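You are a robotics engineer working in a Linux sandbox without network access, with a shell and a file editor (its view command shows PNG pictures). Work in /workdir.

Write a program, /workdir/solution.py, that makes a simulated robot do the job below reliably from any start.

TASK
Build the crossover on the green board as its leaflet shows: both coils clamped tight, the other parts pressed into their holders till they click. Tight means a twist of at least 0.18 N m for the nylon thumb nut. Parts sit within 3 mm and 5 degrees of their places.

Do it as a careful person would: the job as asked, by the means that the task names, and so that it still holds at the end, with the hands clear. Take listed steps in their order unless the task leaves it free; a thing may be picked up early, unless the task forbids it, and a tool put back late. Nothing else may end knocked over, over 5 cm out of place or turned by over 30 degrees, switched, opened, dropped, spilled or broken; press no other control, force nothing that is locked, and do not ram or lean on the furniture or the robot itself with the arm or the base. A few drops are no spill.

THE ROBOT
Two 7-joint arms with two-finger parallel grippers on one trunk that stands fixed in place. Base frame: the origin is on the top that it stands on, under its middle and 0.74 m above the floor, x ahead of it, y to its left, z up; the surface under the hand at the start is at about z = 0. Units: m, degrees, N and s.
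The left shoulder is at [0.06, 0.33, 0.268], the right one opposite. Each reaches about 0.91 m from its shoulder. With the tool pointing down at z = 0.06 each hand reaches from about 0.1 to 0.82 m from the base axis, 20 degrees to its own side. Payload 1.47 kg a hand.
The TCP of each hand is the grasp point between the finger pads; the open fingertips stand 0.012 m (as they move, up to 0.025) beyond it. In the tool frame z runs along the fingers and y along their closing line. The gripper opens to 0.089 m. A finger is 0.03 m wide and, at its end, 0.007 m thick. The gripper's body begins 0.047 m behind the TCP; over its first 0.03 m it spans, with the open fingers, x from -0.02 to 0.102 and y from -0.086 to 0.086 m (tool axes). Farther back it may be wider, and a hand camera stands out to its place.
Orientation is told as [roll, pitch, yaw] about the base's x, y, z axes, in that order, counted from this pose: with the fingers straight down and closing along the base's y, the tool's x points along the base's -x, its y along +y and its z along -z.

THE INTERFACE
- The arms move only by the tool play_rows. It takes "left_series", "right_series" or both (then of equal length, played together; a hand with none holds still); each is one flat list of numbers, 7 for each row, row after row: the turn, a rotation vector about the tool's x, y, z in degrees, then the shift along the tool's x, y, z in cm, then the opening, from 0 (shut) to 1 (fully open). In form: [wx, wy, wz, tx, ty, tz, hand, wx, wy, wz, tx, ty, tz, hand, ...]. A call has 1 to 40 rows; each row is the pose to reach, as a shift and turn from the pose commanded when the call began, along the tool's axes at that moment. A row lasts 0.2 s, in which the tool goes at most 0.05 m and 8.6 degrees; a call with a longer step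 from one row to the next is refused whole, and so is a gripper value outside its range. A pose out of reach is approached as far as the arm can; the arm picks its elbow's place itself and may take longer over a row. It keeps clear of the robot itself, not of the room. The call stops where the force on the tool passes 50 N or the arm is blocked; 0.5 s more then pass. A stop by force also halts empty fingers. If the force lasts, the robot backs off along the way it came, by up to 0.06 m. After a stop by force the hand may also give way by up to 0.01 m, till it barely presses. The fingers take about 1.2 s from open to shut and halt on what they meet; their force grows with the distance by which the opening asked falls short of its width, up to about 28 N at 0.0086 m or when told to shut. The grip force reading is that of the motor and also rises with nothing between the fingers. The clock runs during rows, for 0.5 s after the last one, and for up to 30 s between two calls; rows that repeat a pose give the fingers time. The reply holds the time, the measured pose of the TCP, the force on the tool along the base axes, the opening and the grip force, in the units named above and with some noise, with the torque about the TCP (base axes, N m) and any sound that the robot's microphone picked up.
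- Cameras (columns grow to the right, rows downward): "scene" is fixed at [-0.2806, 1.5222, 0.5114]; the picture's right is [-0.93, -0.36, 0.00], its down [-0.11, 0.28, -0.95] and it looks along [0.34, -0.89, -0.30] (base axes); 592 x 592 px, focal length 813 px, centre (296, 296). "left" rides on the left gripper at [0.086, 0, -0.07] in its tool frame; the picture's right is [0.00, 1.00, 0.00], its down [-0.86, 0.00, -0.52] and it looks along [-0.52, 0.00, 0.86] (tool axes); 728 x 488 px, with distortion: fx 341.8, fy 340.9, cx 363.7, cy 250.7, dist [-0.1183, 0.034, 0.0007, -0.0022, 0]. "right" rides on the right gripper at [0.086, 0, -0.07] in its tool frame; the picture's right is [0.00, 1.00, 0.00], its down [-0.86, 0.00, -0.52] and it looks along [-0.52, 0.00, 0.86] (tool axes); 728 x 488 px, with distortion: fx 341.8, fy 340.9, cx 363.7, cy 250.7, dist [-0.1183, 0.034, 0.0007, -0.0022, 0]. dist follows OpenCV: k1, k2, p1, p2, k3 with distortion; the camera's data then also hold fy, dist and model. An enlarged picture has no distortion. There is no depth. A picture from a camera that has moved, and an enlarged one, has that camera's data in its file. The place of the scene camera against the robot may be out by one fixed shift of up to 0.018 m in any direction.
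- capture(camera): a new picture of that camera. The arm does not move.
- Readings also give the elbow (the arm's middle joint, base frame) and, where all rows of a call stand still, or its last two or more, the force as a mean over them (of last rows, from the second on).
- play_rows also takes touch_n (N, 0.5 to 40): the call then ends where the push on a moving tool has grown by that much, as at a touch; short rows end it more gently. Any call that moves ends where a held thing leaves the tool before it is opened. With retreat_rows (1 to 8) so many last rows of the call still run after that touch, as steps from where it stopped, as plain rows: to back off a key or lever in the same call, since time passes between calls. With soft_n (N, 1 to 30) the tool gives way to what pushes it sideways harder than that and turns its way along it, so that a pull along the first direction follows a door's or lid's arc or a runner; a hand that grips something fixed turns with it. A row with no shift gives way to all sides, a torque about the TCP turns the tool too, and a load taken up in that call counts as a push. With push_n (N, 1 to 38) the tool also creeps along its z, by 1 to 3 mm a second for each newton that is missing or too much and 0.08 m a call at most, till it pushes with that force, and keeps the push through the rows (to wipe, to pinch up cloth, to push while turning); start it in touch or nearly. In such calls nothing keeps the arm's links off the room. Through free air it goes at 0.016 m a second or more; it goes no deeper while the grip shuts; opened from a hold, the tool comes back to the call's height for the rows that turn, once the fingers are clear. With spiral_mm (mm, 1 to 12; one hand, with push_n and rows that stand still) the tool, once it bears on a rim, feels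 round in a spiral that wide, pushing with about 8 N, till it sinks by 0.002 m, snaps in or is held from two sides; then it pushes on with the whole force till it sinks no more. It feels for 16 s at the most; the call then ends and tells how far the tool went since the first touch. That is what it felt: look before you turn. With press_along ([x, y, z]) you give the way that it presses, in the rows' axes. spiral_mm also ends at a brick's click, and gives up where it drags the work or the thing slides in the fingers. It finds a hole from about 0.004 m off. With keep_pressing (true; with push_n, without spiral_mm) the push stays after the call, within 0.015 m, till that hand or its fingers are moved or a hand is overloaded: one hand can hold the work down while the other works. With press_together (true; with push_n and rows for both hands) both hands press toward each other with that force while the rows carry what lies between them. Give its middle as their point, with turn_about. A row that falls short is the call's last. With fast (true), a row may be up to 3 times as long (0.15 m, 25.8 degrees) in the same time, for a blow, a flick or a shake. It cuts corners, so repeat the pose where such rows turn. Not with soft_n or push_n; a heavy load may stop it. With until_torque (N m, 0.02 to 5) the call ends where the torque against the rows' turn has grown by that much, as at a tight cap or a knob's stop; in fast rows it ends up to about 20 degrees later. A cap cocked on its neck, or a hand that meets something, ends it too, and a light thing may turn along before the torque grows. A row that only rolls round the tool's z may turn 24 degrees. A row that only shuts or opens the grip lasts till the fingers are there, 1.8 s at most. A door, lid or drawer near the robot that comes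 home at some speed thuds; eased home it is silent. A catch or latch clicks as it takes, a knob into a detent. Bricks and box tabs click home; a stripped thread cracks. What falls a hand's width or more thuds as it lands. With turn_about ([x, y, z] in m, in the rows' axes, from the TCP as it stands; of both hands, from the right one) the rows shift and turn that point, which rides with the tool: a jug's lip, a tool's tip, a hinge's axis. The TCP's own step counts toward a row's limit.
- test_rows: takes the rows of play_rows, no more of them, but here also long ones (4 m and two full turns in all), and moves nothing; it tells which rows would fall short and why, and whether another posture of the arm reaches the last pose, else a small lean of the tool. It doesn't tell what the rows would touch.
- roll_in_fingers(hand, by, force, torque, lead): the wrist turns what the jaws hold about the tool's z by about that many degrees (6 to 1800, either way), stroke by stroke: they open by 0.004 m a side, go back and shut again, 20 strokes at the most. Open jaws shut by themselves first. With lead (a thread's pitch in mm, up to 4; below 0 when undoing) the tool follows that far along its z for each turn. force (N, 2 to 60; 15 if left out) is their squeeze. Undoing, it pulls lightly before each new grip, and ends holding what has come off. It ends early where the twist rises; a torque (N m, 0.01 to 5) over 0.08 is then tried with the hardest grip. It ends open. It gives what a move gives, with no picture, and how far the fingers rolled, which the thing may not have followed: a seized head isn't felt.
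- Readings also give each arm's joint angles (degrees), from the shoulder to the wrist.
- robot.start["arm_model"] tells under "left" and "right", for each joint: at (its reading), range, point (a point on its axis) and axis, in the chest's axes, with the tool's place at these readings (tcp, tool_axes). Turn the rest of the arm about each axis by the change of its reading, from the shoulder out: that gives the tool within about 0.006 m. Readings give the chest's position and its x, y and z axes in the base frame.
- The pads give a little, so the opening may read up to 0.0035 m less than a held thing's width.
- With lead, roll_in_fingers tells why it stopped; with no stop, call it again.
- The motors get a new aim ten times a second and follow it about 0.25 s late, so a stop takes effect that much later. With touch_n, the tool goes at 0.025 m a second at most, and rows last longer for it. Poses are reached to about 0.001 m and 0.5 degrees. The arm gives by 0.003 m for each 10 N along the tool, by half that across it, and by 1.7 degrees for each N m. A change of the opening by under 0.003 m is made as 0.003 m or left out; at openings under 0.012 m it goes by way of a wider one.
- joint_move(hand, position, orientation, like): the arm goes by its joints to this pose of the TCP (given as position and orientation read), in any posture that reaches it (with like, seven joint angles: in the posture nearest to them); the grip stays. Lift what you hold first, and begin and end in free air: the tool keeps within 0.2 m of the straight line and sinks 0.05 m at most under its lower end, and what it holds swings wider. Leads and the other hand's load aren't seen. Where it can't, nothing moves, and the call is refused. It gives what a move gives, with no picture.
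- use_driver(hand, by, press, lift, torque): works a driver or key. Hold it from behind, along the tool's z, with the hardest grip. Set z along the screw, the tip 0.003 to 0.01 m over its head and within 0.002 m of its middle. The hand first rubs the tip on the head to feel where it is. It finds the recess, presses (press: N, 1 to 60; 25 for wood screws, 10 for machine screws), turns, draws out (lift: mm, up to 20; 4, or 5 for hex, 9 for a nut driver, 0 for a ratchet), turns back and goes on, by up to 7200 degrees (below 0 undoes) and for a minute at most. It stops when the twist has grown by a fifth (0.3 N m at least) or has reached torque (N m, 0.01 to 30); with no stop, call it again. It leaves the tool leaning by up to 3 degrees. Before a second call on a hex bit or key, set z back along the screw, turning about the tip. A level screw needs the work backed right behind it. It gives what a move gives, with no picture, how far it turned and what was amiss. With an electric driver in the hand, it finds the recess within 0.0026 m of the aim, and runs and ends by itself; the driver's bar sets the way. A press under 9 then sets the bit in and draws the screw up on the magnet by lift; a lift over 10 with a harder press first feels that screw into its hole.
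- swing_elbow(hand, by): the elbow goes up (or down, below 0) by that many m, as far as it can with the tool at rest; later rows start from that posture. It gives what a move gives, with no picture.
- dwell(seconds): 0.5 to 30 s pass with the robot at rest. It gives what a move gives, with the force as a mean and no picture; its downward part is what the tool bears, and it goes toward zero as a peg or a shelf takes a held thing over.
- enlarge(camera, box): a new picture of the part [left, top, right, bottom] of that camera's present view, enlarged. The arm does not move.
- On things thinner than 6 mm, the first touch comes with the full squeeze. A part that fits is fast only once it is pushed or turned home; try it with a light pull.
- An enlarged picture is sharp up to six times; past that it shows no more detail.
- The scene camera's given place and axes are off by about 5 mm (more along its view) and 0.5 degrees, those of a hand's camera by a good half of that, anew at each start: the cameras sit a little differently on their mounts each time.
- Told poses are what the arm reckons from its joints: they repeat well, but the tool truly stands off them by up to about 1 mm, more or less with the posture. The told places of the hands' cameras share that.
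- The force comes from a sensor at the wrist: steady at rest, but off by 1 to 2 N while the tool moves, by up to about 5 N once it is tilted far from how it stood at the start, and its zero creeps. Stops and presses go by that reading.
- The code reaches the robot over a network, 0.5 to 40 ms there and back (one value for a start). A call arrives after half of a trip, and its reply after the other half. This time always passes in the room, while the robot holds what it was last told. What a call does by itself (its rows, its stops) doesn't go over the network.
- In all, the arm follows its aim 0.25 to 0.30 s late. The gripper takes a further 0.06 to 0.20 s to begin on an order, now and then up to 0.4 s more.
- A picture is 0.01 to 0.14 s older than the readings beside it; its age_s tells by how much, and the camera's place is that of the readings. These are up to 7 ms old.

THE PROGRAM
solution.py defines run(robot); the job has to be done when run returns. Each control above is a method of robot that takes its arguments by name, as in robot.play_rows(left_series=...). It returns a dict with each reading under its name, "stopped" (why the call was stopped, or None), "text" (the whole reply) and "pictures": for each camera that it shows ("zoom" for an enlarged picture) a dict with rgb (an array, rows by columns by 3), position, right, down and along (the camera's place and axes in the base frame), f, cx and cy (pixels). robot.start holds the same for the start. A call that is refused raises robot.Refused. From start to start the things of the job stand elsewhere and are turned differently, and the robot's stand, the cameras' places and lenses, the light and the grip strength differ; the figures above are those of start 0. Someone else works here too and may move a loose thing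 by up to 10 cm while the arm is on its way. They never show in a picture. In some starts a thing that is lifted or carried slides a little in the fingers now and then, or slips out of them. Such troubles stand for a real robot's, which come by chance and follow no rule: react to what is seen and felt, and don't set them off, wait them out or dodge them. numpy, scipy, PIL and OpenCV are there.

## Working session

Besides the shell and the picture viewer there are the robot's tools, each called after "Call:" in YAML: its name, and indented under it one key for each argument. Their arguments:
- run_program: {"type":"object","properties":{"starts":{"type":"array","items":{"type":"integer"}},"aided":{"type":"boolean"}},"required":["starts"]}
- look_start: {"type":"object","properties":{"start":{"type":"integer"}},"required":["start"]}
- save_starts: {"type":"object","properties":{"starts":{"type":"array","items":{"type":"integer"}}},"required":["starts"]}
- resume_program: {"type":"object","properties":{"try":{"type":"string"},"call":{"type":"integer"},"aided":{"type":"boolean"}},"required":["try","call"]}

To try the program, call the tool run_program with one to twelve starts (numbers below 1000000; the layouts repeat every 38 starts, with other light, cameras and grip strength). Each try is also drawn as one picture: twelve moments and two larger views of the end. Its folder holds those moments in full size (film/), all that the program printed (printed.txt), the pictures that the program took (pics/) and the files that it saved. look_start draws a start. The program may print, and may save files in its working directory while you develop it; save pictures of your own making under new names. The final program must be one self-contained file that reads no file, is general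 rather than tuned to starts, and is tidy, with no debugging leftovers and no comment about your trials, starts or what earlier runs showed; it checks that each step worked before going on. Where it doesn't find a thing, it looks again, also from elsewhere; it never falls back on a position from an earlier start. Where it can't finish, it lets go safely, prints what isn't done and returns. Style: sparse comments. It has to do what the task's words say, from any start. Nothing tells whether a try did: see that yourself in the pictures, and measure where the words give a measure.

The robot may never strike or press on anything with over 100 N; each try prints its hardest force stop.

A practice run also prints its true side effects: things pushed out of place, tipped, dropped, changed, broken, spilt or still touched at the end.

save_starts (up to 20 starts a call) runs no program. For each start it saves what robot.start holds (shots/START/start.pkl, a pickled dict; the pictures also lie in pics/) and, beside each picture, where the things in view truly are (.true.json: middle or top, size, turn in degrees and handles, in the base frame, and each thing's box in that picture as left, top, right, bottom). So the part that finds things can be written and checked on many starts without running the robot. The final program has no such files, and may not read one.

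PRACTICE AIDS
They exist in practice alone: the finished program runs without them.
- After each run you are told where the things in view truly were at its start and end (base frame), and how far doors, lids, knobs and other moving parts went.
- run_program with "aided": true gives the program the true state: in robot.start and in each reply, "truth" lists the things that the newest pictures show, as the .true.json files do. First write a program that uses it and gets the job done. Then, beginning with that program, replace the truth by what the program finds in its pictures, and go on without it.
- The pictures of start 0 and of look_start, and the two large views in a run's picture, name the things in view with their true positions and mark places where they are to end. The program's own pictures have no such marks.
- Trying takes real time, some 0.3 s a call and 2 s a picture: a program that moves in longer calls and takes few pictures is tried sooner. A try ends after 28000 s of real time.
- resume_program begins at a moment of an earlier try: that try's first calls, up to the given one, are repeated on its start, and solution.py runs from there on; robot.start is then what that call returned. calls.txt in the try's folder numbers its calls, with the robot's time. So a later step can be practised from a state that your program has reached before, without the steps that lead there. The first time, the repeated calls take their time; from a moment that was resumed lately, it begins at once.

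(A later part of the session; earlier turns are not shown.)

View /workdir/view/a.jpg

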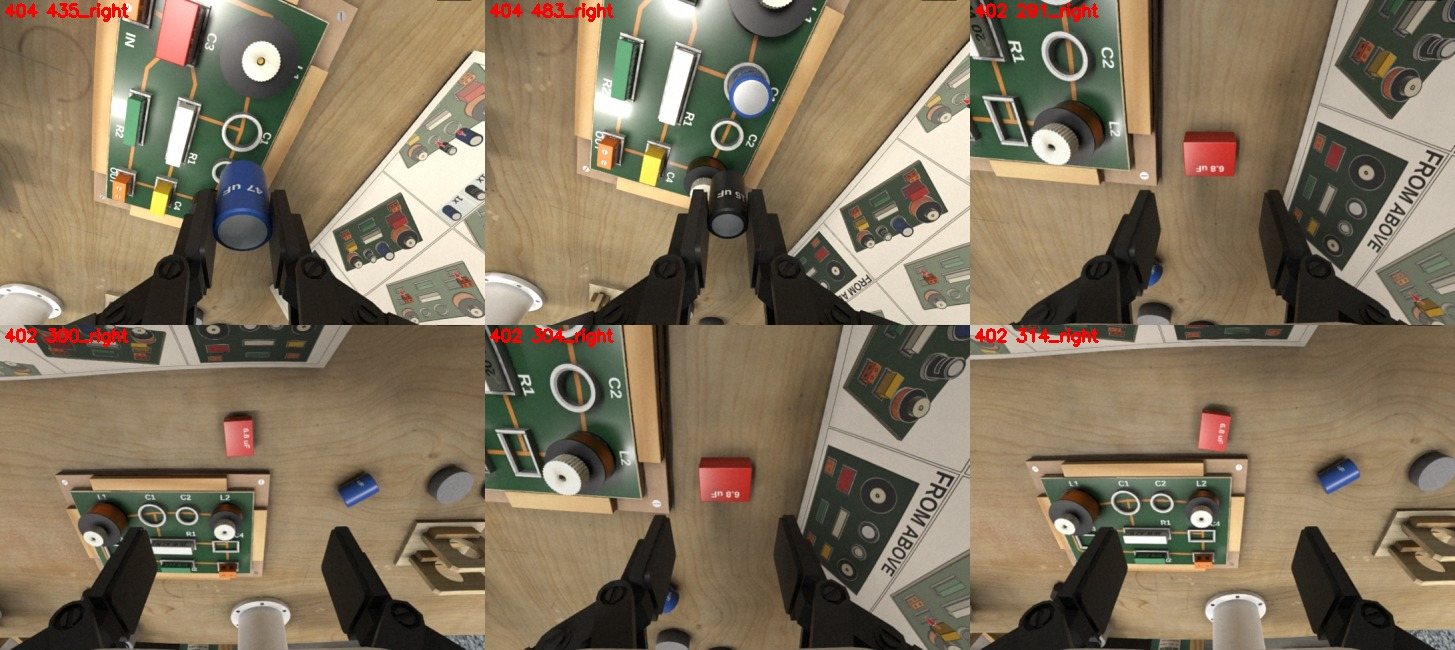

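Call:
run_program:
  starts: [405,406,407,408,409,410,411]
  aided: false

```text
start 405: the program ran to its end; ended at 1004 s after 405 calls; force stops 0; side effects: none; picture: runs/046_start405/film.png
truly, at the start (base frame, m): large coil middle [0.329, 0.133, 0.014], turned 81.0 degrees; small coil middle [0.364, -0.433, 0.01], turned -86.0 degrees; nylon thumb nut middle [0.199, -0.308, 0.008], turned -48.0 degrees; nylon thumb nut middle [0.307, 0.258, 0.008], turned -81.0 degrees; ceramic resistor middle [0.221, 0.093, 0.007], turned 179.0 degrees; ceramic resistor middle [0.334, -0.35, 0.006], turned -83.0 degrees; terminal plug middle [0.167, -0.162, 0.007], turned -114.0 degrees; terminal plug middle [0.408, 0.282, 0.007], turned -146.0 degrees; film capacitor middle [0.213, -0.374, 0.011], turned -114.0 degrees; film capacitor middle [0.265, -0.301, 0.008], turned 74.0 degrees; round capacitor middle [0.492, -0.374, 0.015], turned 82.0 degrees; round capacitor middle [0.445, 0.056, 0.011], turned 27.0 degrees; crossover leaflet middle [0.615, -0.09, 0.133], turned -86.0 degrees; crossover board middle [0.3, -0.13, 0.035], turned -90.0 degrees
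truly, at the end (base frame, m): large coil middle [0.335, -0.05, 0.035], turned 53.0 degrees; small coil middle [0.342, -0.217, 0.031], turned -75.0 degrees; nylon thumb nut middle [0.342, -0.217, 0.049], turned 103.0 degrees; nylon thumb nut middle [0.335, -0.049, 0.057], turned -162.0 degrees; ceramic resistor middle [0.292, -0.137, 0.031], turned 90.0 degrees; ceramic resistor middle [0.248, -0.138, 0.03], turned 90.0 degrees; terminal plug middle [0.244, -0.218, 0.032], turned 90.0 degrees; terminal plug middle [0.236, -0.042, 0.032], turned 90.0 degrees; film capacitor middle [0.274, -0.051, 0.037], turned 90.0 degrees; film capacitor middle [0.288, -0.215, 0.034], turned 90.0 degrees; round capacitor middle [0.345, -0.117, 0.044], turned -32.0 degrees; round capacitor middle [0.346, -0.166, 0.039], turned -23.0 degrees; window brace middle [0.239, -0.585, 0.047], turned -90.0 degrees; window brace middle [0.291, -0.585, 0.047], turned -90.0 degrees; brace rack middle [0.265, -0.585, 0.014], turned -90.0 degrees; driver cover middle [0.29, 0.625, 0.022], turned -90.0 degrees
C1: the blue capacitor slipped out of the right hand

start 406: the program ran to its end; ended at 1046 s after 439 calls; force stops 0; side effects: none; picture: runs/046_start406/film.png
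truly, at the start (base frame, m): large coil middle [0.159, 0.157, 0.014], turned -169.0 degrees; small coil middle [0.38, -0.453, 0.01], turned 86.0 degrees; nylon thumb nut middle [0.263, -0.37, 0.008], turned 95.0 degrees; nylon thumb nut middle [0.163, -0.184, 0.008], turned -120.0 degrees; ceramic resistor middle [0.198, 0.05, 0.007], turned 88.0 degrees; ceramic resistor middle [0.109, -0.199, 0.006], turned 100.0 degrees; terminal plug middle [0.207, -0.321, 0.007], turned -18.0 degrees; terminal plug middle [0.372, 0.035, 0.007], turned -166.0 degrees; film capacitor middle [0.424, -0.312, 0.011], turned -89.0 degrees; film capacitor middle [0.281, 0.276, 0.008], turned 1.0 degrees; round capacitor middle [0.204, -0.424, 0.015], turned 143.0 degrees; round capacitor middle [0.451, 0.104, 0.011], turned 78.0 degrees; crossover leaflet middle [0.59, -0.154, 0.133], turned -90.0 degrees; crossover board middle [0.3, -0.13, 0.035], turned -90.0 degrees; felt pad middle [0.385, -0.54, 0.01], turned 90.0 degrees; window brace middle [0.291, -0.585, 0.047], turned -90.0 degrees
truly, at the end (base frame, m): large coil middle [0.335, -0.049, 0.035], turned -149.0 degrees; small coil middle [0.342, -0.218, 0.031], turned 163.0 degrees; nylon thumb nut middle [0.335, -0.05, 0.057], turned 61.0 degrees; nylon thumb nut middle [0.342, -0.218, 0.049], turned -118.0 degrees; ceramic resistor middle [0.292, -0.138, 0.031], turned 90.0 degrees; ceramic resistor middle [0.248, -0.138, 0.03], turned 90.0 degrees; terminal plug middle [0.236, -0.042, 0.032], turned 90.0 degrees; terminal plug middle [0.244, -0.218, 0.032], turned 90.0 degrees; film capacitor middle [0.274, -0.052, 0.037], turned 90.0 degrees; film capacitor middle [0.288, -0.216, 0.034], turned 90.0 degrees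; round capacitor middle [0.346, -0.118, 0.044], turned 10.0 degrees; round capacitor middle [0.346, -0.166, 0.039], turned 20.0 degrees; window brace middle [0.239, -0.585, 0.047], turned -90.0 degrees; window brace middle [0.291, -0.585, 0.047], turned -90.0 degrees; brace rack middle [0.265, -0.585, 0.014], turned -90.0 degrees; felt pad middle [0.385, -0.54, 0.01], turned 90.0 degrees

start 407: the program ran to its end; ended at 1074 s after 457 calls; force stops 0; side effects: none; picture: runs/046_start407/film.png
truly, at the start (base frame, m): large coil middle [0.337, 0.078, 0.014], turned -142.0 degrees; small coil middle [0.174, -0.339, 0.01], turned 87.0 degrees; nylon thumb nut middle [0.256, -0.356, 0.008], turned -27.0 degrees; nylon thumb nut middle [0.309, 0.204, 0.008], turned 131.0 degrees; ceramic resistor middle [0.429, -0.045, 0.007], turned -106.0 degrees; ceramic resistor middle [0.127, -0.133, 0.006], turned 122.0 degrees; terminal plug middle [0.423, -0.215, 0.007], turned -85.0 degrees; terminal plug middle [0.145, -0.049, 0.007], turned -87.0 degrees; film capacitor middle [0.311, -0.474, 0.011], turned -5.0 degrees; film capacitor middle [0.185, 0.157, 0.008], turned -26.0 degrees; round capacitor middle [0.359, -0.338, 0.015], turned 55.0 degrees; round capacitor middle [0.125, 0.013, 0.011], turned -123.0 degrees; crossover leaflet middle [0.589, -0.103, 0.133], turned -87.0 degrees; crossover board middle [0.3, -0.13, 0.035], turned -90.0 degrees
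truly, at the end (base frame, m): large coil middle [0.335, -0.05, 0.035], turned -156.0 degrees; small coil middle [0.341, -0.218, 0.031], turned 170.0 degrees; nylon thumb nut middle [0.342, -0.218, 0.049], turned 35.0 degrees; nylon thumb nut middle [0.335, -0.05, 0.057], turned 115.0 degrees; ceramic resistor middle [0.292, -0.138, 0.031], turned 90.0 degrees; ceramic resistor middle [0.248, -0.138, 0.03], turned 90.0 degrees; terminal plug middle [0.244, -0.218, 0.032], turned 90.0 degrees; terminal plug middle [0.236, -0.042, 0.032], turned 90.0 degrees; film capacitor middle [0.274, -0.052, 0.037], turned 90.0 degrees; film capacitor middle [0.288, -0.216, 0.034], turned 91.0 degrees; round capacitor middle [0.345, -0.118, 0.044], turned -79.0 degrees; round capacitor middle [0.346, -0.166, 0.039], turned -165.0 degrees; window brace middle [0.239, -0.585, 0.047], turned -90.0 degrees; window brace middle [0.291, -0.585, 0.047], turned -90.0 degrees; brace rack middle [0.265, -0.585, 0.014], turned -90.0 degrees; felt pad middle [0.385, -0.54, 0.01], turned 90.0 degrees
C2: the fingers did not close on the black capacitor

start 408: the program ran to its end; ended at 1040 s after 420 calls; force stops 0; side effects: none; picture: runs/046_start408/film.png
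truly, at the start (base frame, m): large coil middle [0.133, -0.088, 0.014], turned 3.0 degrees; small coil middle [0.353, -0.434, 0.01], turned -137.0 degrees; nylon thumb nut middle [0.452, -0.518, 0.008], turned 133.0 degrees; nylon thumb nut middle [0.243, 0.005, 0.008], turned 111.0 degrees; ceramic resistor middle [0.312, -0.015, 0.007], turned -44.0 degrees; ceramic resistor middle [0.261, -0.426, 0.006], turned 109.0 degrees; terminal plug middle [0.461, -0.34, 0.007], turned -68.0 degrees; terminal plug middle [0.426, 0.097, 0.007], turned 136.0 degrees; film capacitor middle [0.155, 0.065, 0.008], turned -23.0 degrees; round capacitor middle [0.428, -0.256, 0.015], turned 8.0 degrees; crossover leaflet middle [0.609, -0.218, 0.133], turned -95.0 degrees; felt pad middle [0.385, -0.64, 0.01], turned 90.0 degrees; crossover board middle [0.3, -0.23, 0.035], turned -90.0 degrees; felt pad middle [0.465, -0.695, 0.01], turned 90.0 degrees; felt pad middle [0.38, -0.735, 0.01], turned 90.0 degrees; brace rack middle [0.265, -0.685, 0.014], turned -90.0 degrees
truly, at the end (base frame, m): large coil middle [0.335, -0.15, 0.035], turned -25.0 degrees; small coil middle [0.342, -0.318, 0.031], turned -111.0 degrees; nylon thumb nut middle [0.335, -0.15, 0.057], turned 103.0 degrees; nylon thumb nut middle [0.342, -0.318, 0.049], turned 74.0 degrees; ceramic resistor middle [0.292, -0.238, 0.031], turned 90.0 degrees; ceramic resistor middle [0.248, -0.238, 0.03], turned 90.0 degrees; terminal plug middle [0.244, -0.318, 0.032], turned 90.0 degrees; terminal plug middle [0.236, -0.142, 0.032], turned 90.0 degrees; film capacitor middle [0.274, -0.152, 0.037], turned 90.0 degrees; film capacitor middle [0.288, -0.316, 0.034], turned 90.0 degrees; round capacitor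 middle [0.346, -0.218, 0.044], turned -30.0 degrees; round capacitor middle [0.347, -0.265, 0.039], turned -9.0 degrees; window brace middle [0.239, -0.685, 0.047], turned -90.0 degrees; window brace middle [0.291, -0.685, 0.047], turned -90.0 degrees; brace rack middle [0.265, -0.685, 0.014], turned -90.0 degrees; felt pad middle [0.385, -0.64, 0.01], turned 90.0 degrees

start 409: the program ran to its end; ended at 1095 s after 462 calls; force stops 0; side effects: none; picture: runs/046_start409/film.png
truly, at the start (base frame, m): large coil middle [0.147, -0.076, 0.014], turned 94.0 degrees; small coil middle [0.315, -0.22, 0.01], turned 14.0 degrees; nylon thumb nut middle [0.381, -0.191, 0.008], turned 41.0 degrees; nylon thumb nut middle [0.372, 0.187, 0.008], turned 153.0 degrees; ceramic resistor middle [0.173, 0.276, 0.007], turned -28.0 degrees; ceramic resistor middle [0.119, -0.2, 0.006], turned 144.0 degrees; terminal plug middle [0.18, -0.146, 0.007], turned 56.0 degrees; terminal plug middle [0.247, 0.318, 0.007], turned -94.0 degrees; film capacitor middle [0.312, -0.332, 0.011], turned -172.0 degrees; film capacitor middle [0.142, -0.002, 0.008], turned 172.0 degrees; round capacitor middle [0.222, -0.285, 0.015], turned 68.0 degrees; round capacitor middle [0.129, 0.094, 0.011], turned -30.0 degrees; crossover leaflet middle [0.623, 0.017, 0.133], turned -91.0 degrees; crossover board middle [0.3, -0.03, 0.035], turned -90.0 degrees; felt pad middle [0.385, -0.44, 0.01], turned 90.0 degrees; window brace middle [0.291, -0.485, 0.047], turned -90.0 degrees
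truly, at the end (base frame, m): large coil middle [0.335, 0.051, 0.035], turned 85.0 degrees; small coil middle [0.342, -0.118, 0.031], turned 23.0 degrees; nylon thumb nut middle [0.342, -0.118, 0.049], turned 25.0 degrees; nylon thumb nut middle [0.335, 0.05, 0.057], turned 101.0 degrees; ceramic resistor middle [0.292, -0.038, 0.031], turned 90.0 degrees; ceramic resistor middle [0.248, -0.038, 0.03], turned 90.0 degrees; terminal plug middle [0.236, 0.058, 0.032], turned 90.0 degrees; terminal plug middle [0.244, -0.118, 0.032], turned 90.0 degrees; film capacitor middle [0.274, 0.048, 0.037], turned 90.0 degrees; film capacitor middle [0.288, -0.116, 0.034], turned 90.0 degrees; round capacitor middle [0.346, -0.018, 0.044], turned 49.0 degrees; round capacitor middle [0.346, -0.065, 0.039], turned 32.0 degrees; window brace middle [0.239, -0.485, 0.047], turned -90.0 degrees; window brace middle [0.291, -0.485, 0.047], turned -90.0 degrees; brace rack middle [0.265, -0.485, 0.014], turned -90.0 degrees; felt pad middle [0.38, -0.535, 0.01], turned 90.0 degrees
L1: the fingers did not close on the large coil
C3: the red capacitor has slid in the fingers

start 410: the program ran to its end; ended at 1120 s after 495 calls; force stops 0; side effects: none; picture: runs/046_start410/film.png
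truly, at the start (base frame, m): large coil middle [0.38, 0.1, 0.014], turned -165.0 degrees; small coil middle [0.329, -0.352, 0.01], turned 145.0 degrees; nylon thumb nut middle [0.237, 0.052, 0.008], turned -71.0 degrees; ceramic resistor middle [0.159, 0.238, 0.007], turned -30.0 degrees; ceramic resistor middle [0.433, -0.529, 0.006], turned 65.0 degrees; terminal plug middle [0.368, -0.253, 0.007], turned -144.0 degrees; terminal plug middle [0.119, 0.076, 0.007], turned -132.0 degrees; film capacitor middle [0.186, -0.362, 0.011], turned -104.0 degrees; film capacitor middle [0.143, -0.011, 0.008], turned -136.0 degrees; round capacitor middle [0.303, -0.436, 0.015], turned -180.0 degrees; round capacitor middle [0.229, -0.014, 0.011], turned 45.0 degrees; crossover leaflet middle [0.534, -0.186, 0.133], turned -82.0 degrees; crossover board middle [0.25, -0.18, 0.035], turned -90.0 degrees; felt pad middle [0.335, -0.59, 0.01], turned 90.0 degrees
truly, at the end (base frame, m): large coil middle [0.285, -0.099, 0.035], turned -134.0 degrees; small coil middle [0.291, -0.268, 0.031], turned 150.0 degrees; nylon thumb nut middle [0.292, -0.268, 0.049], turned 130.0 degrees; nylon thumb nut middle [0.285, -0.1, 0.057], turned -132.0 degrees; ceramic resistor middle [0.242, -0.188, 0.031], turned 90.0 degrees; ceramic resistor middle [0.198, -0.188, 0.03], turned 90.0 degrees; terminal plug middle [0.194, -0.268, 0.032], turned 90.0 degrees; terminal plug middle [0.186, -0.092, 0.032], turned 90.0 degrees; film capacitor middle [0.224, -0.102, 0.037], turned 90.0 degrees; film capacitor middle [0.238, -0.266, 0.034], turned 90.0 degrees; round capacitor middle [0.296, -0.168, 0.044], turned -91.0 degrees; round capacitor middle [0.296, -0.216, 0.039], turned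 -30.0 degrees; window brace middle [0.241, -0.635, 0.047], turned -90.0 degrees; window brace middle [0.189, -0.635, 0.047], turned -90.0 degrees; brace rack middle [0.215, -0.635, 0.014], turned -90.0 degrees; felt pad middle [0.335, -0.59, 0.01], turned 90.0 degrees

start 411: the program ran to its end; ended at 1061 s after 446 calls; force stops 0; side effects: none; picture: runs/046_start411/film.png
truly, at the start (base frame, m): large coil middle [0.129, 0.582, 0.014], turned 158.0 degrees; small coil middle [0.422, 0.02, 0.01], turned 67.0 degrees; nylon thumb nut middle [0.296, -0.078, 0.008], turned -55.0 degrees; nylon thumb nut middle [0.288, 0.637, 0.008], turned -128.0 degrees; ceramic resistor middle [0.321, 0.53, 0.007], turned 150.0 degrees; terminal plug middle [0.156, 0.023, 0.007], turned -36.0 degrees; terminal plug middle [0.259, 0.466, 0.007], turned 142.0 degrees; film capacitor middle [0.468, 0.273, 0.011], turned -98.0 degrees; film capacitor middle [0.381, 0.45, 0.008], turned -151.0 degrees; round capacitor middle [0.274, 0.097, 0.015], turned -31.0 degrees; round capacitor middle [0.127, 0.419, 0.011], turned 16.0 degrees; felt pad middle [0.385, -0.14, 0.01], turned 90.0 degrees; crossover leaflet middle [0.624, 0.243, 0.133], turned -91.0 degrees; felt pad middle [0.465, -0.195, 0.01], turned 90.0 degrees; window brace middle [0.291, -0.185, 0.047], turned -90.0 degrees; crossover board middle [0.3, 0.27, 0.035], turned -90.0 degrees
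truly, at the end (base frame, m): large coil middle [0.335, 0.349, 0.035], turned 114.0 degrees; small coil middle [0.341, 0.181, 0.031], turned 70.0 degrees; nylon thumb nut middle [0.335, 0.35, 0.057], turned 51.0 degrees; nylon thumb nut middle [0.342, 0.182, 0.049], turned -166.0 degrees; ceramic resistor middle [0.292, 0.262, 0.031], turned 90.0 degrees; ceramic resistor middle [0.248, 0.262, 0.03], turned 90.0 degrees; terminal plug middle [0.236, 0.358, 0.032], turned 90.0 degrees; terminal plug middle [0.244, 0.182, 0.032], turned 90.0 degrees; film capacitor middle [0.274, 0.348, 0.037], turned 90.0 degrees; film capacitor middle [0.288, 0.184, 0.034], turned 90.0 degrees; round capacitor middle [0.346, 0.282, 0.044], turned -29.0 degrees; round capacitor middle [0.346, 0.234, 0.039], turned 12.0 degrees; small speaker cabinet middle [0.28, -0.46, 0.05], turned -90.0 degrees; cone driver middle [0.235, -0.695, 0.023], turned 90.0 degrees; brass thumb screw middle [0.398, -0.7, 0.024], turned 90.0 degrees; small baffle middle [0.45, -0.46, 0.028], turned -90.0 degrees
L1: the fingers did not close on the large coil
```

```bash
cd /workdir; md5sum solution.py runs/04[2-6]_start*/solution.py | awk '{print $1}' | sort | uniq -c
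for k in 'slipped out' 'has slid' 'did not close' 'refused\|no clear route\|fell short' 'Stopped\|not put away\|Traceback'; do echo "$k: lines $(cat runs/04[2-6]_start*/printed.txt | grep -c "$k"), tries $(grep -l "$k" runs/04[2-6]_start*/printed.txt | wc -l)"; done; cat runs/04[2-6]_start*/printed.txt | grep -v 'slipped out\|has slid\|did not close\|refused\|no clear route\|fell short' | grep -c .
```

```text
     39 278d23758b536f1ae67391f85966fad0
slipped out: lines 9, tries 7
has slid: lines 4, tries 3
did not close: lines 14, tries 14
refused\|no clear route\|fell short: lines 5, tries 3
Stopped\|not put away\|Traceback: lines 0, tries 0
0
```

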